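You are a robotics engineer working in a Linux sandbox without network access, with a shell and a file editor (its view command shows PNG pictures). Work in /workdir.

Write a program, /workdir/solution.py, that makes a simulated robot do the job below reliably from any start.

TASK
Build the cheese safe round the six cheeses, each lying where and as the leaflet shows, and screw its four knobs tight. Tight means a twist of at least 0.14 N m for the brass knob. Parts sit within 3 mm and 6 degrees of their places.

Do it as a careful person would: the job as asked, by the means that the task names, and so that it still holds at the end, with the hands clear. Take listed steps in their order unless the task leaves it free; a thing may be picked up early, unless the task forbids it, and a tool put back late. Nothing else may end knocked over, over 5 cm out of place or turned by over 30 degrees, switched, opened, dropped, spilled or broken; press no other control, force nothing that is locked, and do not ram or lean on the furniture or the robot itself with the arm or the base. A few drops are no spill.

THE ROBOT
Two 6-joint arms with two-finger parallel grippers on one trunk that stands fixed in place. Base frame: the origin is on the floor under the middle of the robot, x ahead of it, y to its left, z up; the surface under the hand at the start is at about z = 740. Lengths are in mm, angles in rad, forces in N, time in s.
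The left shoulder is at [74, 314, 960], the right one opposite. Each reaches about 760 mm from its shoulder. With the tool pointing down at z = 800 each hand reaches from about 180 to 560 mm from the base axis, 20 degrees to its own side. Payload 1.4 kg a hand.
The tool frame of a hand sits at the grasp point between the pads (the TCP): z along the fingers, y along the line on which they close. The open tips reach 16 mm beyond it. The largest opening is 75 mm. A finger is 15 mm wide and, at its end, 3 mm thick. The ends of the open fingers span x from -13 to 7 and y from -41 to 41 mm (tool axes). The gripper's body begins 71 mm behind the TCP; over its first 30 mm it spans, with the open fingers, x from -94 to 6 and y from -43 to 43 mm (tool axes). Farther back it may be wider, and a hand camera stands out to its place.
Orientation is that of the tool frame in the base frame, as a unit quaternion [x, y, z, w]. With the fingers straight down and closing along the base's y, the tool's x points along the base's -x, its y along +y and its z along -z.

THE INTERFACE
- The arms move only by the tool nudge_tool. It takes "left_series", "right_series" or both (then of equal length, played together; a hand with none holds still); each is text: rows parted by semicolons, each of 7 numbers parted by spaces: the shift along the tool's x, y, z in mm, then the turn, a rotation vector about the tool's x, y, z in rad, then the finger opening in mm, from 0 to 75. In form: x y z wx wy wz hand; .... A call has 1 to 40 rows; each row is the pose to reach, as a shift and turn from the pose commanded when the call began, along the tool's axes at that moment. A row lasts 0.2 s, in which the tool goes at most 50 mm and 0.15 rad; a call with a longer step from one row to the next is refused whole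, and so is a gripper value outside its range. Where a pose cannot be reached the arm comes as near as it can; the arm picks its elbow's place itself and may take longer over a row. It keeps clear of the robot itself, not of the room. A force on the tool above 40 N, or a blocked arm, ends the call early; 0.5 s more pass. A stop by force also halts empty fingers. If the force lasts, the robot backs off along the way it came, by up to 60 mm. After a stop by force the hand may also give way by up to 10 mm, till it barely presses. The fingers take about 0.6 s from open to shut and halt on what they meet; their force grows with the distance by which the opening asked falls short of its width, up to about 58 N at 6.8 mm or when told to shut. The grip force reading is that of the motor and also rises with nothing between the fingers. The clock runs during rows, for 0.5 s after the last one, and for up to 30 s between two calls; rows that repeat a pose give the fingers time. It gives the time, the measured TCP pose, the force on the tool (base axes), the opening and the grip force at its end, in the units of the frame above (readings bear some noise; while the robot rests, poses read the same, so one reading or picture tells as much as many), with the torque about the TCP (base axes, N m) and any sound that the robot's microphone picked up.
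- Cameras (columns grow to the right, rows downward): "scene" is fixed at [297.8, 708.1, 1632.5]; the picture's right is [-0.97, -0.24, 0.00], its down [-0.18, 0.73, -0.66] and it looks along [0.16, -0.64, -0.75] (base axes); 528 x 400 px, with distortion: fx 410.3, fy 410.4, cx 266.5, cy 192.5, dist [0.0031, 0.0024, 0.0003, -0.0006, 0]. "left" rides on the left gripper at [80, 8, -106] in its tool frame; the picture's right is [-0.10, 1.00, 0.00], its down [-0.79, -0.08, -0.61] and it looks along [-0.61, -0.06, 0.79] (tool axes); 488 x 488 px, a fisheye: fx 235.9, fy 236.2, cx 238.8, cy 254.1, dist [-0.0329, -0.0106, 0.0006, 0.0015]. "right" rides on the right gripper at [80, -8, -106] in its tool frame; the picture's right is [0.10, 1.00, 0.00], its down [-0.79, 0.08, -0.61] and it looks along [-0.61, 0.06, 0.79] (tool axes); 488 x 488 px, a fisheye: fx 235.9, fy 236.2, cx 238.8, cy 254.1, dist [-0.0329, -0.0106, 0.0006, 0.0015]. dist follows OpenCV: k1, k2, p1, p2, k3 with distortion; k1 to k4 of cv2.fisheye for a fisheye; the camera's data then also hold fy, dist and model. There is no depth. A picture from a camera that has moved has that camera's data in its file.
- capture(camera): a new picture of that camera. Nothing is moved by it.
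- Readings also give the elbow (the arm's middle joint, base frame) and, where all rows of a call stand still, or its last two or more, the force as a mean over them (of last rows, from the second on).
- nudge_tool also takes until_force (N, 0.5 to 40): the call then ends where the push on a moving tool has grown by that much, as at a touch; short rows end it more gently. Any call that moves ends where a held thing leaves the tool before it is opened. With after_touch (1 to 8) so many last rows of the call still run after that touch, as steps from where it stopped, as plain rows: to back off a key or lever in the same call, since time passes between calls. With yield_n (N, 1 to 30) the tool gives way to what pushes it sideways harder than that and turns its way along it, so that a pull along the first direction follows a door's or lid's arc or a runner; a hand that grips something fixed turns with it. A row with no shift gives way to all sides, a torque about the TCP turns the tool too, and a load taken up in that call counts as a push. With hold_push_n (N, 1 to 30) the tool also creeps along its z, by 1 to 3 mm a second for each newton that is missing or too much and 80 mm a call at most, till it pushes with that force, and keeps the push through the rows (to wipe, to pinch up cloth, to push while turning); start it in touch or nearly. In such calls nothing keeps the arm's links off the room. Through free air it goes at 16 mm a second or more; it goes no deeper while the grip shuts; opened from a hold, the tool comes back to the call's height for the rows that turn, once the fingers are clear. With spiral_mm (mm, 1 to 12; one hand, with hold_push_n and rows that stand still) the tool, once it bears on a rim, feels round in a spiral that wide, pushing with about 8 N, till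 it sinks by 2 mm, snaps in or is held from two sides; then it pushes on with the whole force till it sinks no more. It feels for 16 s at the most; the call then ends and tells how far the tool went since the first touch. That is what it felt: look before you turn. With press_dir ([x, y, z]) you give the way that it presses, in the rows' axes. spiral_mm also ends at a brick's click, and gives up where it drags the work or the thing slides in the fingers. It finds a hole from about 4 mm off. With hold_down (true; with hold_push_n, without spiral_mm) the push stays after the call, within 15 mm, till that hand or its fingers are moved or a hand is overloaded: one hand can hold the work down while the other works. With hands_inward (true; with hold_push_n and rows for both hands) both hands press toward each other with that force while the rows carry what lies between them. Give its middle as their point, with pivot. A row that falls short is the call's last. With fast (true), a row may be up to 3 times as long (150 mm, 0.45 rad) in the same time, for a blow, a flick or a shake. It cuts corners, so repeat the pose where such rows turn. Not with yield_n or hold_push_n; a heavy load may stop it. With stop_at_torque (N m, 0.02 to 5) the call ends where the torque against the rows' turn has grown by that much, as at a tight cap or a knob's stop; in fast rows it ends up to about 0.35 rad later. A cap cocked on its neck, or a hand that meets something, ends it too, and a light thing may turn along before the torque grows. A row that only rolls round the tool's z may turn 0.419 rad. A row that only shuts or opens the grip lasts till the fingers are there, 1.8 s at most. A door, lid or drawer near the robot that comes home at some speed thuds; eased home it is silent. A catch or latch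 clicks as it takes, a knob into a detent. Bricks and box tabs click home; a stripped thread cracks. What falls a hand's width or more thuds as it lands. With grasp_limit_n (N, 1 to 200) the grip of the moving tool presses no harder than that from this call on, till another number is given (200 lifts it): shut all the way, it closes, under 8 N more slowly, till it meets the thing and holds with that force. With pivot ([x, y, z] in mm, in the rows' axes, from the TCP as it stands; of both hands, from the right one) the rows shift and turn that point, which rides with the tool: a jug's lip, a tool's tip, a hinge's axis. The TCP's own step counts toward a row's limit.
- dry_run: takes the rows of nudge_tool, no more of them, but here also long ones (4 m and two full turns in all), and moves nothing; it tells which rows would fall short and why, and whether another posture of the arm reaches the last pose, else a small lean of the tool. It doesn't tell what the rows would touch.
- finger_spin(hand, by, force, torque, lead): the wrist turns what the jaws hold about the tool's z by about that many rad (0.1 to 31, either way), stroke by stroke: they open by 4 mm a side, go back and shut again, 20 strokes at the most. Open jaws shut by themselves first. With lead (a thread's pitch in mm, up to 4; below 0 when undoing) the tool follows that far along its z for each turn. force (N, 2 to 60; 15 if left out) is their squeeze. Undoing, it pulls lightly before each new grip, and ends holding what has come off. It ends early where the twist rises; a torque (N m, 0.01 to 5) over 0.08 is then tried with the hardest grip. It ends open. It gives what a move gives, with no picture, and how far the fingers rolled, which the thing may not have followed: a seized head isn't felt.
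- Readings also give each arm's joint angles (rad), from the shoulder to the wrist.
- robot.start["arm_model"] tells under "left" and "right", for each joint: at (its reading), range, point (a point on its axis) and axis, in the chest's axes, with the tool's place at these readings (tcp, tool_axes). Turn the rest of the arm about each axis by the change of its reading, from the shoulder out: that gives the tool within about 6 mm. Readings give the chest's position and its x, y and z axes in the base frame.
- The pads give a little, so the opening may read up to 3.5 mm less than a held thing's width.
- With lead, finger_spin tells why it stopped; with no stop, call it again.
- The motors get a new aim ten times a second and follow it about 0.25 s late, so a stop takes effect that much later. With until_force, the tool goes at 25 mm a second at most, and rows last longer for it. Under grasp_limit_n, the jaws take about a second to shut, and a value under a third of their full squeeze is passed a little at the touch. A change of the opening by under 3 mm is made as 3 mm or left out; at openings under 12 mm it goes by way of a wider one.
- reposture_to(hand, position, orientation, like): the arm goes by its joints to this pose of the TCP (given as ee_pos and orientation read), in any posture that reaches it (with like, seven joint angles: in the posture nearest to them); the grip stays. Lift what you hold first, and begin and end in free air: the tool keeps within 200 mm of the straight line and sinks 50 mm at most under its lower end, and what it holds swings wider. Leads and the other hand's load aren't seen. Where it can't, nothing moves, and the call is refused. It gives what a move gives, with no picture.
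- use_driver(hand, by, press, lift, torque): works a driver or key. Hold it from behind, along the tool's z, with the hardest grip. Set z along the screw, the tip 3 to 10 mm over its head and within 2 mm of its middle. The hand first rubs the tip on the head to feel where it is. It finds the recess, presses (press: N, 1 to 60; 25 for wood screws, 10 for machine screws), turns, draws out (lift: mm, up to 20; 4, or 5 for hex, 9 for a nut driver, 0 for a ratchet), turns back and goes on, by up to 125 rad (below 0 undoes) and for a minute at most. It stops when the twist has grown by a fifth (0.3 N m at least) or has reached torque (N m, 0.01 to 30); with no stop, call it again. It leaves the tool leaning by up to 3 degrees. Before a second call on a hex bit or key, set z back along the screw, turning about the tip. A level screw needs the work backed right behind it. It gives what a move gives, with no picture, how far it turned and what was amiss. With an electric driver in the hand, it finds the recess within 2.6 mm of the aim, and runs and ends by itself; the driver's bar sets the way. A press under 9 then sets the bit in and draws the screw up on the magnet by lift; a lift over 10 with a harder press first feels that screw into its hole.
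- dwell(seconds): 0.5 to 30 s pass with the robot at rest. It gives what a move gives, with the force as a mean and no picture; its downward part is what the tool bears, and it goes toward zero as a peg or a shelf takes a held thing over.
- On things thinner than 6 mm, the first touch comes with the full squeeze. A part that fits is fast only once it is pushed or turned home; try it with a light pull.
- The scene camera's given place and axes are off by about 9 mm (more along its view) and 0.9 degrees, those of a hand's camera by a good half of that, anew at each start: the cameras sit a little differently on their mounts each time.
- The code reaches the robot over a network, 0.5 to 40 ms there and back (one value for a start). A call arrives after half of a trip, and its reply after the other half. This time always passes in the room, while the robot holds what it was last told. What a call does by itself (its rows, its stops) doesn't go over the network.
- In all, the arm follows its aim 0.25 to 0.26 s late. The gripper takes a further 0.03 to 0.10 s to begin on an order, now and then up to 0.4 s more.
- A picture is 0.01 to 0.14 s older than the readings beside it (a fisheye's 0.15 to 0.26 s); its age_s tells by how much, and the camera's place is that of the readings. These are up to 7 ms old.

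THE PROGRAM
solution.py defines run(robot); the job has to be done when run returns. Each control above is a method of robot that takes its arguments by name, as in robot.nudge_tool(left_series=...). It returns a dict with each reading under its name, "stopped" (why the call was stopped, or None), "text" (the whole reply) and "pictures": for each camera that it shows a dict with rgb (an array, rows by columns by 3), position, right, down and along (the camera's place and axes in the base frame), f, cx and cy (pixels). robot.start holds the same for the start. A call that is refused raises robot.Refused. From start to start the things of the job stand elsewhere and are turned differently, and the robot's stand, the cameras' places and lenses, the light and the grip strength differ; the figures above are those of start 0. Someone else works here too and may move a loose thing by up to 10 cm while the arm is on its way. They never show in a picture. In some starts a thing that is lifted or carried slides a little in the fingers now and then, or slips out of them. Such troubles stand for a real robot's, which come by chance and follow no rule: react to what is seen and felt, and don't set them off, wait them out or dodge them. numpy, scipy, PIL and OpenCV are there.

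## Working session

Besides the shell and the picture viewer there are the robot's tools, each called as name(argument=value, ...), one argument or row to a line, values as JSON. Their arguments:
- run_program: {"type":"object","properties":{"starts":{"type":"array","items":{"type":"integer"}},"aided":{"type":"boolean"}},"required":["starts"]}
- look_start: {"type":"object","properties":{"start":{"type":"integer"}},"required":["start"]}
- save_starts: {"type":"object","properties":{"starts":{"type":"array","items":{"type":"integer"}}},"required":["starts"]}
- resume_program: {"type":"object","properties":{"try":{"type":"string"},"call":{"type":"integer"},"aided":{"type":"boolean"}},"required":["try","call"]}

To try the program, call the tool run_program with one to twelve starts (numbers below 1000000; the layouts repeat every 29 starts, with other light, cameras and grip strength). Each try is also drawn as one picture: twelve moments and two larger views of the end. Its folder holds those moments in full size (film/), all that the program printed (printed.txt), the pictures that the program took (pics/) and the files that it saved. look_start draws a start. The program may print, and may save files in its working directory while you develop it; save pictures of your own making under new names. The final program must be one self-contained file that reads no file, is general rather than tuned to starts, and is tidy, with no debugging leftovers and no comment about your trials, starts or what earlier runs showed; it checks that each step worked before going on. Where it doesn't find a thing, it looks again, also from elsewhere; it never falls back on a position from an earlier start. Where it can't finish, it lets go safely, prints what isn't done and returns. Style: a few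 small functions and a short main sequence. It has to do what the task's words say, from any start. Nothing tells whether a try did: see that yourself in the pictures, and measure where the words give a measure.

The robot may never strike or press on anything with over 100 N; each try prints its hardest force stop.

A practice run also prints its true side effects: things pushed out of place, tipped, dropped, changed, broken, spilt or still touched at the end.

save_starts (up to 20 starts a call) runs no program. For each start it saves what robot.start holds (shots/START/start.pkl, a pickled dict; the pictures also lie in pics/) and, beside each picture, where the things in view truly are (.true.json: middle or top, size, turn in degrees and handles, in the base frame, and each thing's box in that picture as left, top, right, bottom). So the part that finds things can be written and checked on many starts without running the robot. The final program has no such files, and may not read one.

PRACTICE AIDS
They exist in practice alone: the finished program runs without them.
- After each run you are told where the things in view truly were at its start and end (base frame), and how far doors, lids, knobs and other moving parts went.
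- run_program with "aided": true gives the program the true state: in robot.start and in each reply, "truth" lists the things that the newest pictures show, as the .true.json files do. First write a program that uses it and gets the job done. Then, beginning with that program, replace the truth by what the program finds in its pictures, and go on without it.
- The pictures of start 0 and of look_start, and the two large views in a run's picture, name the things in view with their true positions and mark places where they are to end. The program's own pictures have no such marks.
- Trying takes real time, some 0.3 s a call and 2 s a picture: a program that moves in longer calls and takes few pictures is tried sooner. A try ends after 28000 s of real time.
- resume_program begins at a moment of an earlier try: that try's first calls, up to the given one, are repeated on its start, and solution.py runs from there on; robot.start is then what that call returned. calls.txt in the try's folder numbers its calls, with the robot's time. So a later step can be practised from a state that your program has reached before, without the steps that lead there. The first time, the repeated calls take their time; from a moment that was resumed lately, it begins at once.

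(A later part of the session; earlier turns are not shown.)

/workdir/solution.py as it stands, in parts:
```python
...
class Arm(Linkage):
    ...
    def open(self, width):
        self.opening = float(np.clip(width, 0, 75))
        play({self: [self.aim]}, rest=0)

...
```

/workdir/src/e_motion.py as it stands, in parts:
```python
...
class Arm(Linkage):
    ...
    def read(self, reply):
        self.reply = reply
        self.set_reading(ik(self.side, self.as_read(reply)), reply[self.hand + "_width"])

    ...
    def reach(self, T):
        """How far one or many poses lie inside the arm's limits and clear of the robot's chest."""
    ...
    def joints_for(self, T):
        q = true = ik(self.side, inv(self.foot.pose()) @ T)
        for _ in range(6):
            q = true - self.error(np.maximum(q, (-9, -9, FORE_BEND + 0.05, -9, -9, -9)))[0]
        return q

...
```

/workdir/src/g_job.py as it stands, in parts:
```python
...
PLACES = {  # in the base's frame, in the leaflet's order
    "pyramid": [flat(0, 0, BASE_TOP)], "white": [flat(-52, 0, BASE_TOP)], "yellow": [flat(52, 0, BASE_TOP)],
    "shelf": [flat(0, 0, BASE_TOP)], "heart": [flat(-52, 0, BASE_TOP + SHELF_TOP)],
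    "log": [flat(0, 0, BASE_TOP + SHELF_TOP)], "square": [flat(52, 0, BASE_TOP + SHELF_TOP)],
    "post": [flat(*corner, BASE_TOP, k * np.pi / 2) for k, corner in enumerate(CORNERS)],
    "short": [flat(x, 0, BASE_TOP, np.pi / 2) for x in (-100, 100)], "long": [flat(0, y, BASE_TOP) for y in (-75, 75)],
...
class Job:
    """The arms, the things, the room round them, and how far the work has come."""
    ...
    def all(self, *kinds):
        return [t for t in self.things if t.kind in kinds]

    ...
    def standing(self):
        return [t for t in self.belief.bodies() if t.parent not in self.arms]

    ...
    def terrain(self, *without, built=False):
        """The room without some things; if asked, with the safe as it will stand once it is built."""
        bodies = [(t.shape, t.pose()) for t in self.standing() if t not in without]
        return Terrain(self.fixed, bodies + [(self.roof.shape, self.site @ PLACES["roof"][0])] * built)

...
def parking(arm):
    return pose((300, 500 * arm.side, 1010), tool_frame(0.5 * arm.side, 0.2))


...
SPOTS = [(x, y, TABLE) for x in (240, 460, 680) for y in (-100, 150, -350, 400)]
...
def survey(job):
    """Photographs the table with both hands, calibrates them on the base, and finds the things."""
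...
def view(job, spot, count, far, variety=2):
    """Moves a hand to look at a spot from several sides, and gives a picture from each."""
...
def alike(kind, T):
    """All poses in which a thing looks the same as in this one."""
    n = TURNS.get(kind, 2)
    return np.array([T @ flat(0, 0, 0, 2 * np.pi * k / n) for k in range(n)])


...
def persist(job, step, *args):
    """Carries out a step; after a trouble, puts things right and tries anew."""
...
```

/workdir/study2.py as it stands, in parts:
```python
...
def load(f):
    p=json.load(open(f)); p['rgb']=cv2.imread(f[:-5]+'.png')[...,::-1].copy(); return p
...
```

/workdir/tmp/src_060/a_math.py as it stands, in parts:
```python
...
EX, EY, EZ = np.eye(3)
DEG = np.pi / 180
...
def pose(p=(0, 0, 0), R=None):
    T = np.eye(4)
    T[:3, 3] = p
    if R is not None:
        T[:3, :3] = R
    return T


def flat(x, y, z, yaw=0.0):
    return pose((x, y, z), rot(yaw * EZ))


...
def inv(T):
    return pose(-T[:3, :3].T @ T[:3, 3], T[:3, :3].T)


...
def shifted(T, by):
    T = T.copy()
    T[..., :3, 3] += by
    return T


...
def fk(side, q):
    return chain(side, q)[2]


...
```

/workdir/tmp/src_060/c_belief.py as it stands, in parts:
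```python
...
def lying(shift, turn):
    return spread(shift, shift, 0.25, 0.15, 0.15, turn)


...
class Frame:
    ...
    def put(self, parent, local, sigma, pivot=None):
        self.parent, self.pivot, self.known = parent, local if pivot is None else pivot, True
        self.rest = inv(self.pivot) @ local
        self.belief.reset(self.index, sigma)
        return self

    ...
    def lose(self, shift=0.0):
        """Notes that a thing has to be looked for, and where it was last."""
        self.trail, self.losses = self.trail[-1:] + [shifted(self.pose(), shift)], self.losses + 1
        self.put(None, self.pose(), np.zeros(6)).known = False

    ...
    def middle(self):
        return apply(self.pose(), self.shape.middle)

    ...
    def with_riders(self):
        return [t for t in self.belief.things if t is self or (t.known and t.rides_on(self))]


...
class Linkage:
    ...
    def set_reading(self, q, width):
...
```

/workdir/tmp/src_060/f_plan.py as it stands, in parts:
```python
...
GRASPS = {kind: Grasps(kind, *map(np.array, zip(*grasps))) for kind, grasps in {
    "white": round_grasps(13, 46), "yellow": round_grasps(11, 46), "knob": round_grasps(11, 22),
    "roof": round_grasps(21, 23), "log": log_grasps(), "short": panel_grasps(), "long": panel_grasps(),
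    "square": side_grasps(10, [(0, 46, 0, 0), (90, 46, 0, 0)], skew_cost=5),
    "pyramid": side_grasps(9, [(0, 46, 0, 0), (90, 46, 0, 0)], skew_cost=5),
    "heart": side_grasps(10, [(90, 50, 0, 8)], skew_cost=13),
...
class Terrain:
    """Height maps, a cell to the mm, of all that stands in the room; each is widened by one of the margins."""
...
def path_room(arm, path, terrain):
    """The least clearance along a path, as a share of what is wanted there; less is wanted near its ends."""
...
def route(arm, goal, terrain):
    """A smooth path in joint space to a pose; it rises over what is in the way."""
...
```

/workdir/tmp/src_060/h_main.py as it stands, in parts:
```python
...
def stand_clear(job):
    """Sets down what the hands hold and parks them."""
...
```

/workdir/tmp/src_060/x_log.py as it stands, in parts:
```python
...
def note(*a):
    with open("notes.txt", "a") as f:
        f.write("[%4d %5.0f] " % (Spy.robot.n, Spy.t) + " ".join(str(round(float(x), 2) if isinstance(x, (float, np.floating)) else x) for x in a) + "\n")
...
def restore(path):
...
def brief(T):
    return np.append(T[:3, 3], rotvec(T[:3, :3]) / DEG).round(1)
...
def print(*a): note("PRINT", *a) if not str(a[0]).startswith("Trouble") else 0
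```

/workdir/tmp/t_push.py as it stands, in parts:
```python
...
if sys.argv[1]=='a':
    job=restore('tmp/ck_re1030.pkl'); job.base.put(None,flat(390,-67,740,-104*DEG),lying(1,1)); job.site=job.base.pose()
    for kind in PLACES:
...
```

View /workdir/tmp/m.png

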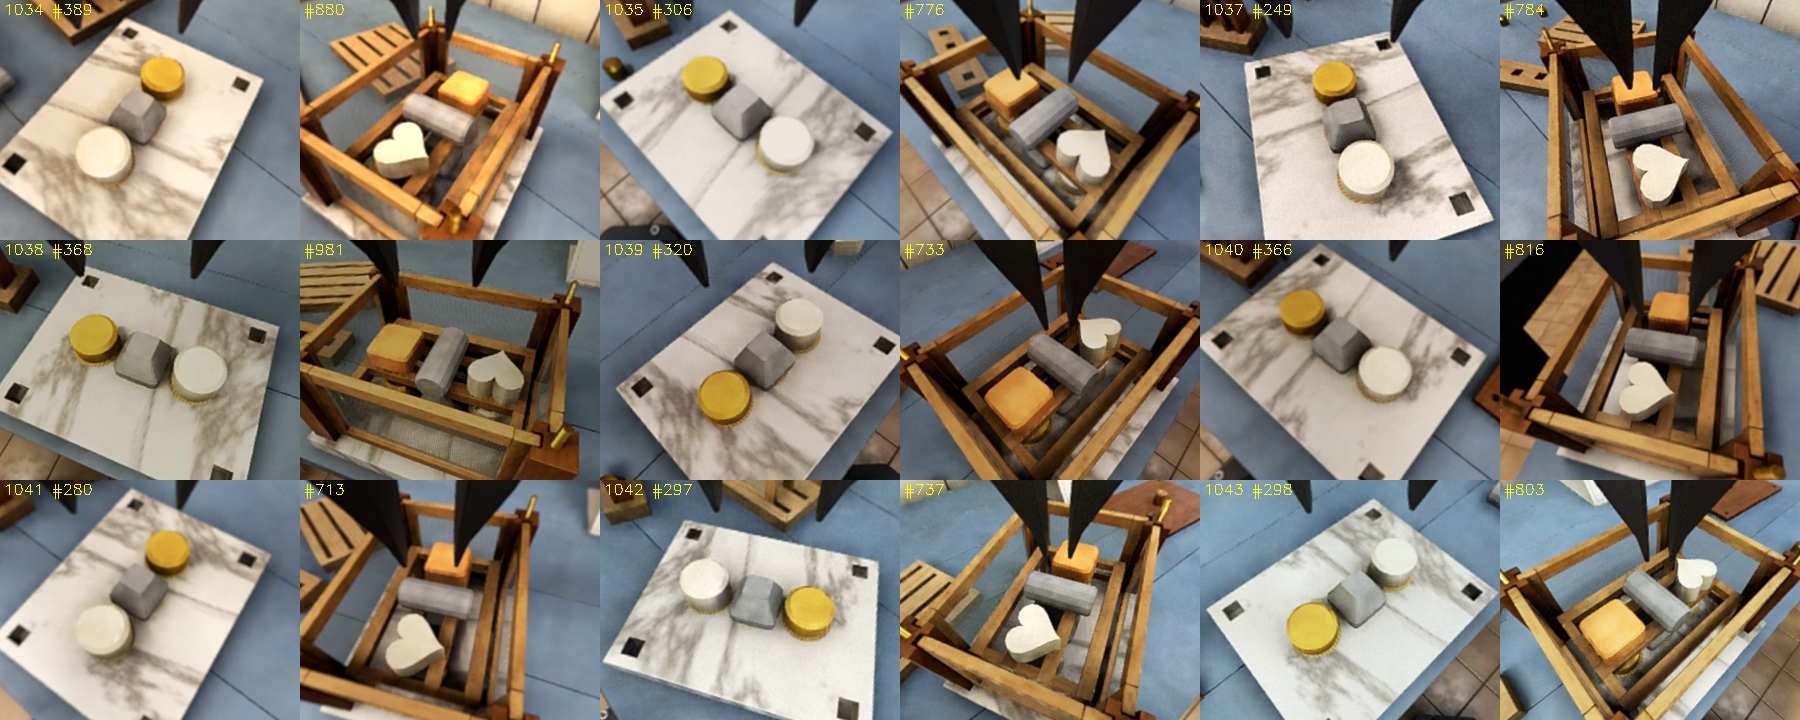

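View /workdir/tmp/b.png

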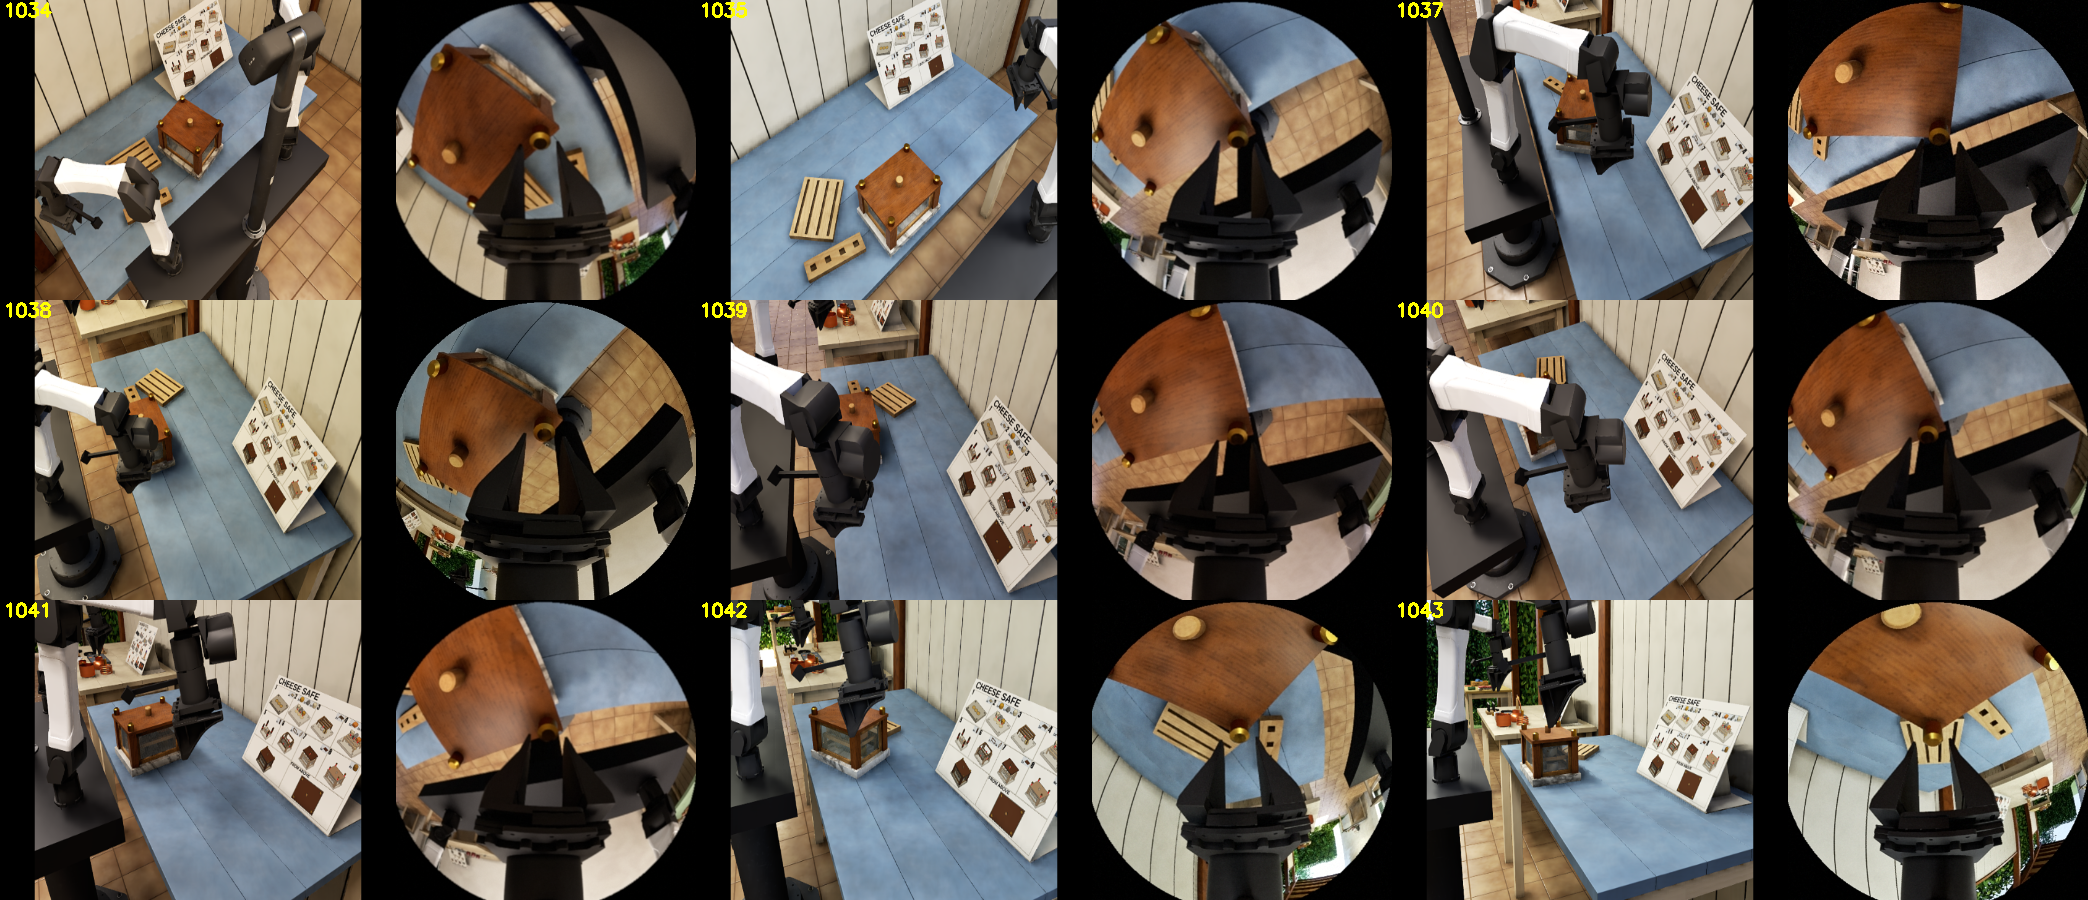

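View /workdir/tmp/a.png

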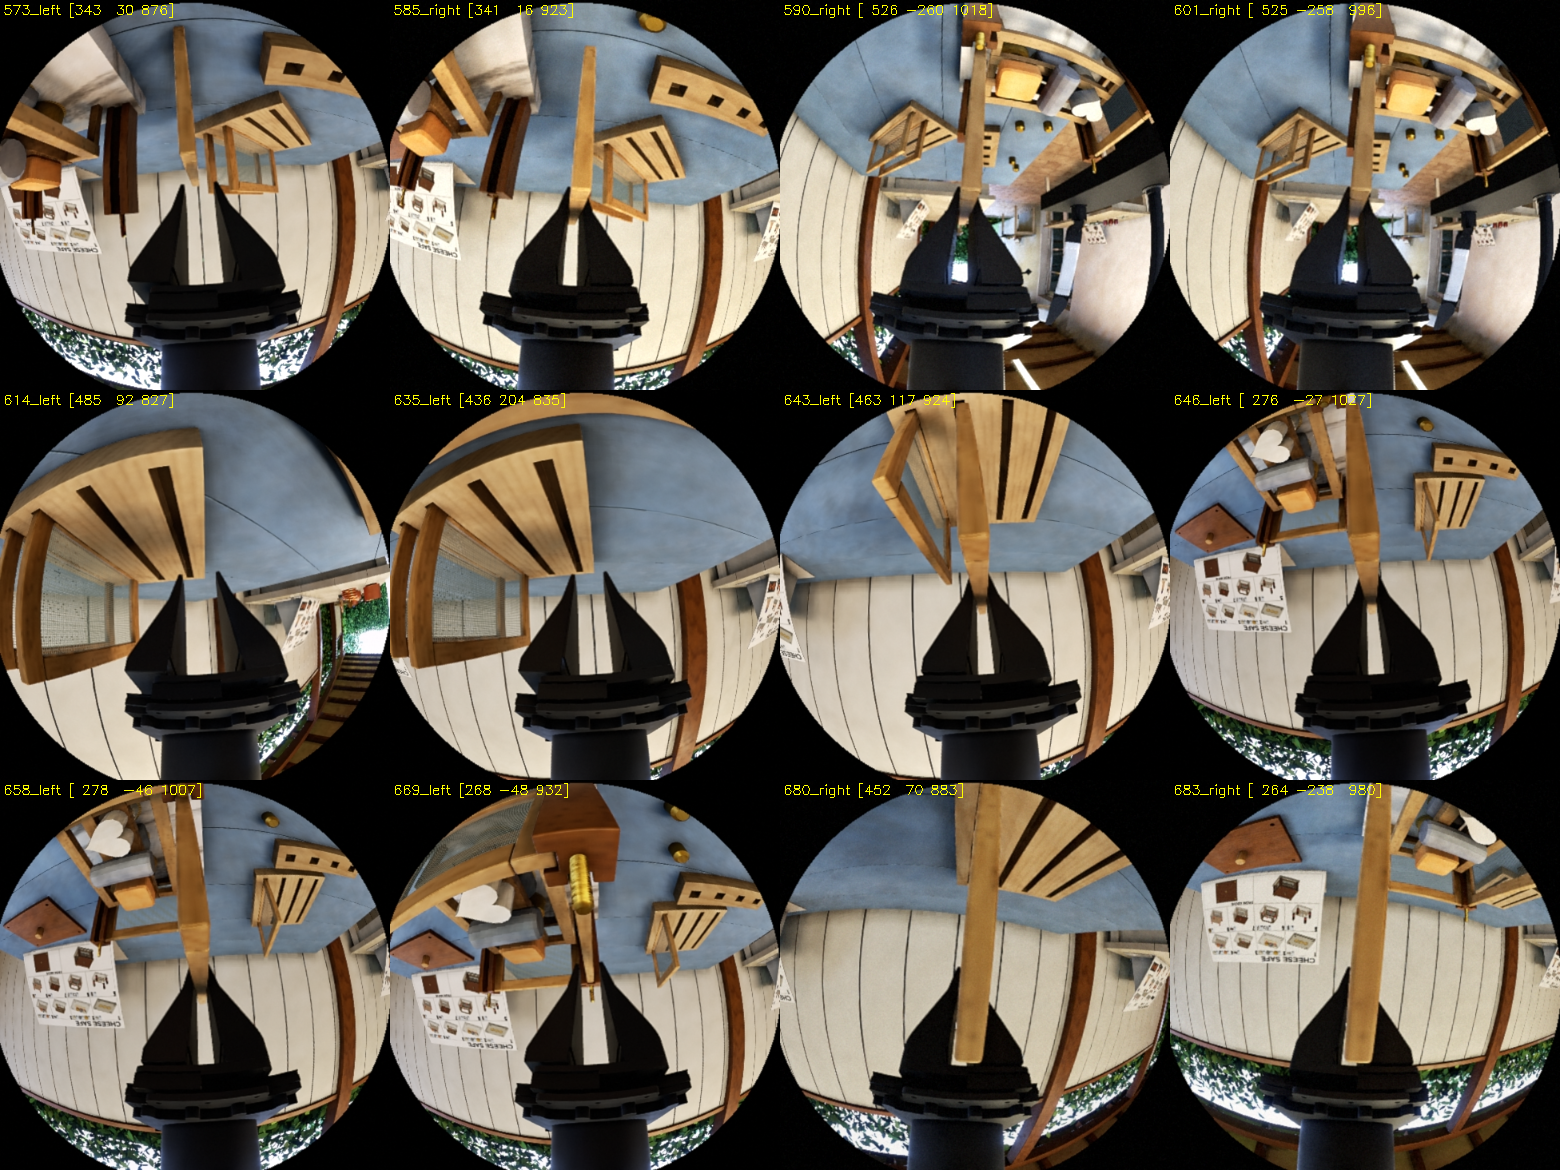

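```bash
cd /workdir && export OMP_NUM_THREADS=1 && python - <<'E'
import cv2,json,numpy as np
a=np.radians(178); R=np.array([[np.cos(a),-np.sin(a)],[np.sin(a),np.cos(a)]])
C=np.array([(100,75),(-100,75),(-100,-75),(100,-75)])@R.T+(420,-217)
P=np.vstack([np.linspace((*c,764),(*c,896),14) for c in C]+[np.linspace((*c,874),(*d,874),16) for c,d in zip(C,np.roll(C,1,0))])
ims=[]
for n in ('669_left','683_right','747_left','803_left'):
    f='runs/065_start1036/pics/'+n; c=json.load(open(f+'.json')); im=cv2.imread(f+'.png')
    X=(P-c['position'])@np.array([c['right'],c['down'],c['along']]).T; X=X[X[:,2]>1]
    K=np.array([[c['f'],0,c['cx']],[0,c['fy'],c['cy']],[0,0,1]])
    for q in cv2.fisheye.projectPoints(X.reshape(-1,1,3),np.zeros(3),np.zeros(3),K,np.array(c['dist']))[0][:,0]: cv2.circle(im,tuple(int(v) for v in q),2,(0,255,0),-1)
    cv2.putText(im,n,(3,16),0,0.6,(0,255,255),1); ims.append(im)
cv2.imwrite('tmp/a.png',np.hstack(ims))
E
for s in $(seq 1034 1043); do echo -n "$s:$(grep -c '^Trouble.*left the tool' runs/065_start$s/printed.txt)/$(grep -c 'stopped short.*left the tool' runs/065_start$s/printed.txt)/$(grep -c 'missed its hole' runs/065_start$s/printed.txt) "; done; echo "(drops/haul slips/missed holes)"; cmp solution.py runs/065_start1036/solution.py && echo unchanged
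```

```text
1034:1/0/0 1035:1/0/0 1036:0/1/1 1037:2/0/0 1038:2/0/0 1039:1/0/0 1040:2/0/3 1041:0/1/0 1042:0/0/1 1043:0/0/0 (drops/haul slips/missed holes)
unchanged
```

View /workdir/tmp/a.png

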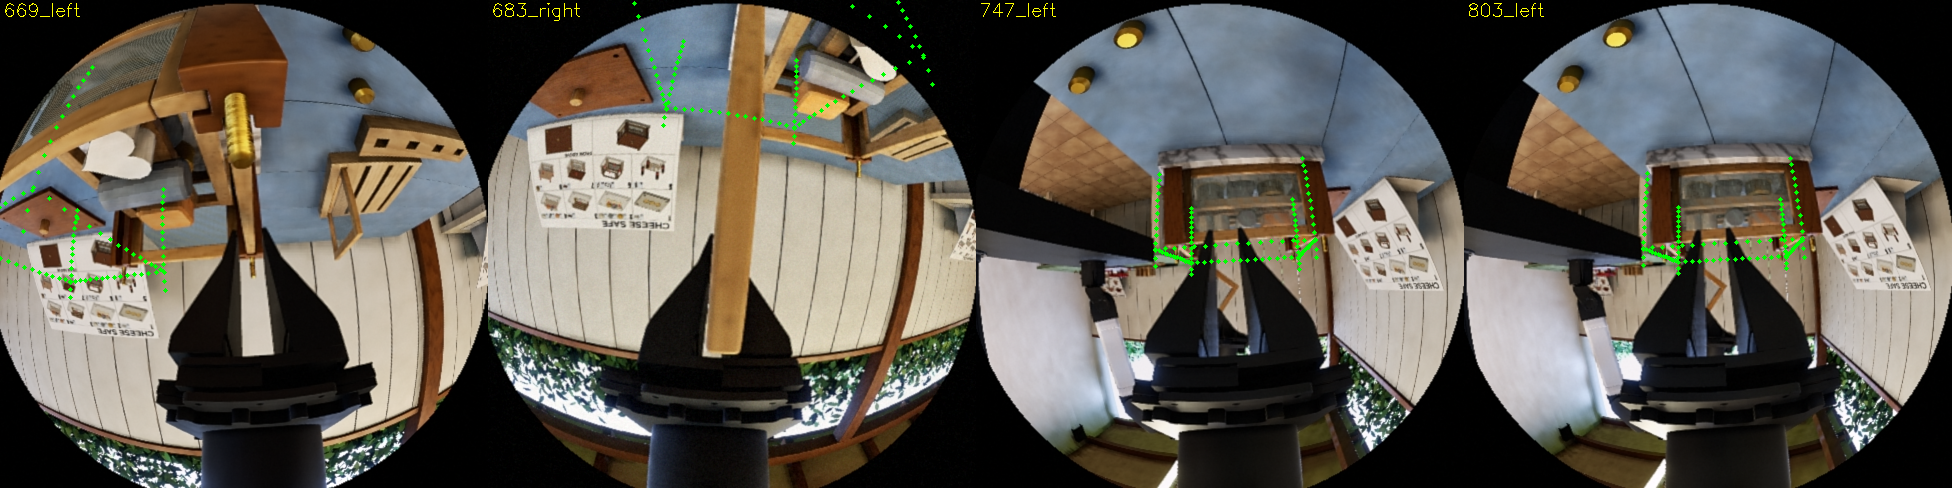

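```bash
cd /workdir && export OMP_NUM_THREADS=1 && cp -r src tmp/src_065 && python - <<'E'
f='src/g_job.py'; s=open(f).read()
a='''        bodies = [(t.shape, t.pose()) for t in self.standing() if t not in without]
'''
assert s.count(a)==1
open(f,'w').write(s.replace(a,a+'''        if self.base.trail and not self.base.known:  # while the safe is sought, the hands keep off its last place
            back = self.base.trail[-1] @ inv(self.base.pose())
            bodies += [(t.shape, back @ t.pose()) for t in self.base.with_riders()]
'''))
E
cat > tmp/t_lost.py <<'E'
import sys; sys.path.insert(0,'/workdir')
from rp import *
job=restore('tmp/ck_re1030.pkl'); job.base.put(None,flat(420,-120,740,178*DEG),lying(1,1)); job.site=job.base.pose()
for kind in PLACES:
    if kind not in('roof','knob'):
        for t,T in zip(job.all(kind),PLACES[kind]): t.put(job.base,T,lying(1,1))
p=min(job.all('long'),key=lambda t:t.middle()[1]); arm=job.right; goal=shifted(p.pose(),135*EZ)
G=GRASPS['long']; opts=np.array([T@h for T in alike('long',goal) for h in G.held]); tool=opts[arm.reach(opts).argmax()]
def at(a,T): q=a.joints_for(T); a.set_reading(q,a.width); a.aim=fk(a.side,q)
arm.width=7.; arm.opening=0; at(arm,tool); at(job.left,parking(job.left)); p.put(arm,inv(arm.pose())@goal,lying(1,1)); arm.held=p
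true=job.terrain(); job.base.lose(); job.base.put(None,flat(600,300,740),lying(1,1)).known=False
if sys.argv[1]=='old': job.terrain=lambda:Terrain(job.fixed,[(t.shape,t.pose()) for t in job.standing()])
rooms=[]
def go(a,T):
    path=route(a,T,job.terrain()); rooms.append(round(float(path_room(a,path,true)),2)); at(a,T)
job.go=go
for a in job.arms: a.look=lambda:None
for spot in [(420,-120,740),*SPOTS[:6]]: list(view(job,np.array(spot,float),2,217))
print(sys.argv[1],'moves',len(rooms),'into the safe',sum(r==0 for r in rooms),'least room',min(rooms))
E
timeout 70 python tmp/t_lost.py old 2>&1 | tail -3 & timeout 70 python tmp/t_lost.py new 2>&1 | tail -3; wait
cat > src/x9.py <<'E'
def experiment(robot, job):
    job = Job(robot); survey(job); note("EXP before", brief(job.base.pose()))
    job.base.lose()
    persist(job, lambda job: None)
    note("EXP after", brief(job.base.pose()), job.base.known)
    stand_clear(job); note("EXP end")
E
./go.sh x9
```

```text
old moves 15 into the safe 1 least room 0.0
new moves 15 into the safe 0 least room 1.0
```

run_program(
  starts=[1036],
  aided=true,
)

```text
start 1036: the program ran to its end; ended at 112 s after 38 calls; force stops 0; side effects: none; picture: runs/066_start1036/film.png
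truly, at the start (base frame, mm): marble base middle [545.0, -170.0, 752.0], turned -172.0 degrees; grooved post middle [431.0, 256.0, 820.0], turned 99.0 degrees; grooved post middle [438.0, 206.0, 820.0], turned 99.0 degrees; grooved post middle [446.0, 157.0, 820.0], turned 99.0 degrees; grooved post middle [453.0, 108.0, 820.0], turned 99.0 degrees; short gauze panel middle [616.0, 138.0, 800.0], turned -121.0 degrees; short gauze panel middle [648.0, 118.0, 800.0], turned -121.0 degrees; long gauze panel middle [681.0, 99.0, 800.0], turned -121.0 degrees; long gauze panel middle [714.0, 79.0, 800.0], turned -121.0 degrees; slatted shelf middle [378.0, -499.0, 768.0], turned -76.0 degrees; wooden roof middle [580.0, -476.0, 758.0], turned -89.0 degrees; round white cheese middle [357.0, -43.0, 757.0], turned -100.0 degrees; pyramid cheese middle [366.0, -224.0, 759.0], turned 173.0 degrees; round yellow cheese middle [316.0, -337.0, 753.0], turned 11.0 degrees; heart cheese middle [399.0, -329.0, 752.0], turned -99.0 degrees; log cheese middle [472.0, 44.0, 754.0], turned 91.0 degrees
truly, at the end (base frame, mm): marble base middle [545.0, -170.0, 752.0], turned -172.0 degrees; grooved post middle [431.0, 256.0, 820.0], turned 99.0 degrees; grooved post middle [438.0, 206.0, 820.0], turned 99.0 degrees; grooved post middle [446.0, 157.0, 820.0], turned 99.0 degrees; grooved post middle [453.0, 108.0, 820.0], turned 99.0 degrees; short gauze panel middle [616.0, 138.0, 800.0], turned -121.0 degrees; short gauze panel middle [648.0, 118.0, 800.0], turned -121.0 degrees; long gauze panel middle [681.0, 99.0, 800.0], turned -121.0 degrees; long gauze panel middle [714.0, 79.0, 800.0], turned -121.0 degrees; slatted shelf middle [378.0, -499.0, 768.0], turned -76.0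 degrees; wooden roof middle [580.0, -476.0, 758.0], turned -89.0 degrees; round white cheese middle [357.0, -43.0, 757.0], turned -100.0 degrees; pyramid cheese middle [366.0, -224.0, 759.0], turned 173.0 degrees; round yellow cheese middle [316.0, -337.0, 753.0], turned 11.0 degrees; heart cheese middle [399.0, -329.0, 752.0], turned -99.0 degrees; log cheese middle [472.0, 44.0, 754.0], turned 91.0 degrees
```

```bash
cd /workdir && python strip.py solution.py check && cp solution.py tmp/final_066.py && diff tmp/final_065.py solution.py; d=$(ls -d runs/06*_start1036 | tail -1); echo $d; grep -E "EXP|SEARCH|TROUBLE|Error|Traceback" $d/notes.txt | cut -c1-160; (cd /tmp && python -c "
import runpy; m=runpy.run_path('/workdir/solution.py'); print('loads, run defined:', callable(m['run']))"); grep -cE "open\(\"|note\(|snap\(|checkpoint|pickle|truth|experiment" solution.py
```

```text
2740 lines; 0 over 120
1527a1528,1530
>         if self.base.trail and not self.base.known:  # while the safe is sought, the hands keep off its last place
>             back = self.base.trail[-1] @ inv(self.base.pose())
>             bodies += [(t.shape, back @ t.pose()) for t in self.base.with_riders()]
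runs/066_start1036
[  27    49] EXP before [ 542.6 -166.7  740.     0.     0.1    7.8]
[  31    87] SEARCH base [ 543. -167.  740.]  [ 542.1 -166.4  740.1   -0.     0.1    7.9] 0.07
[  37   104] SEARCH base [ 542. -166.  752.] close [ 542.3 -166.3  740.1   -0.     0.     7.9] 0.05
[  37   104] EXP after [ 542.3 -166.3  740.     0.     0.     7.9] True
[  38   112] EXP end
loads, run defined: True
0
```

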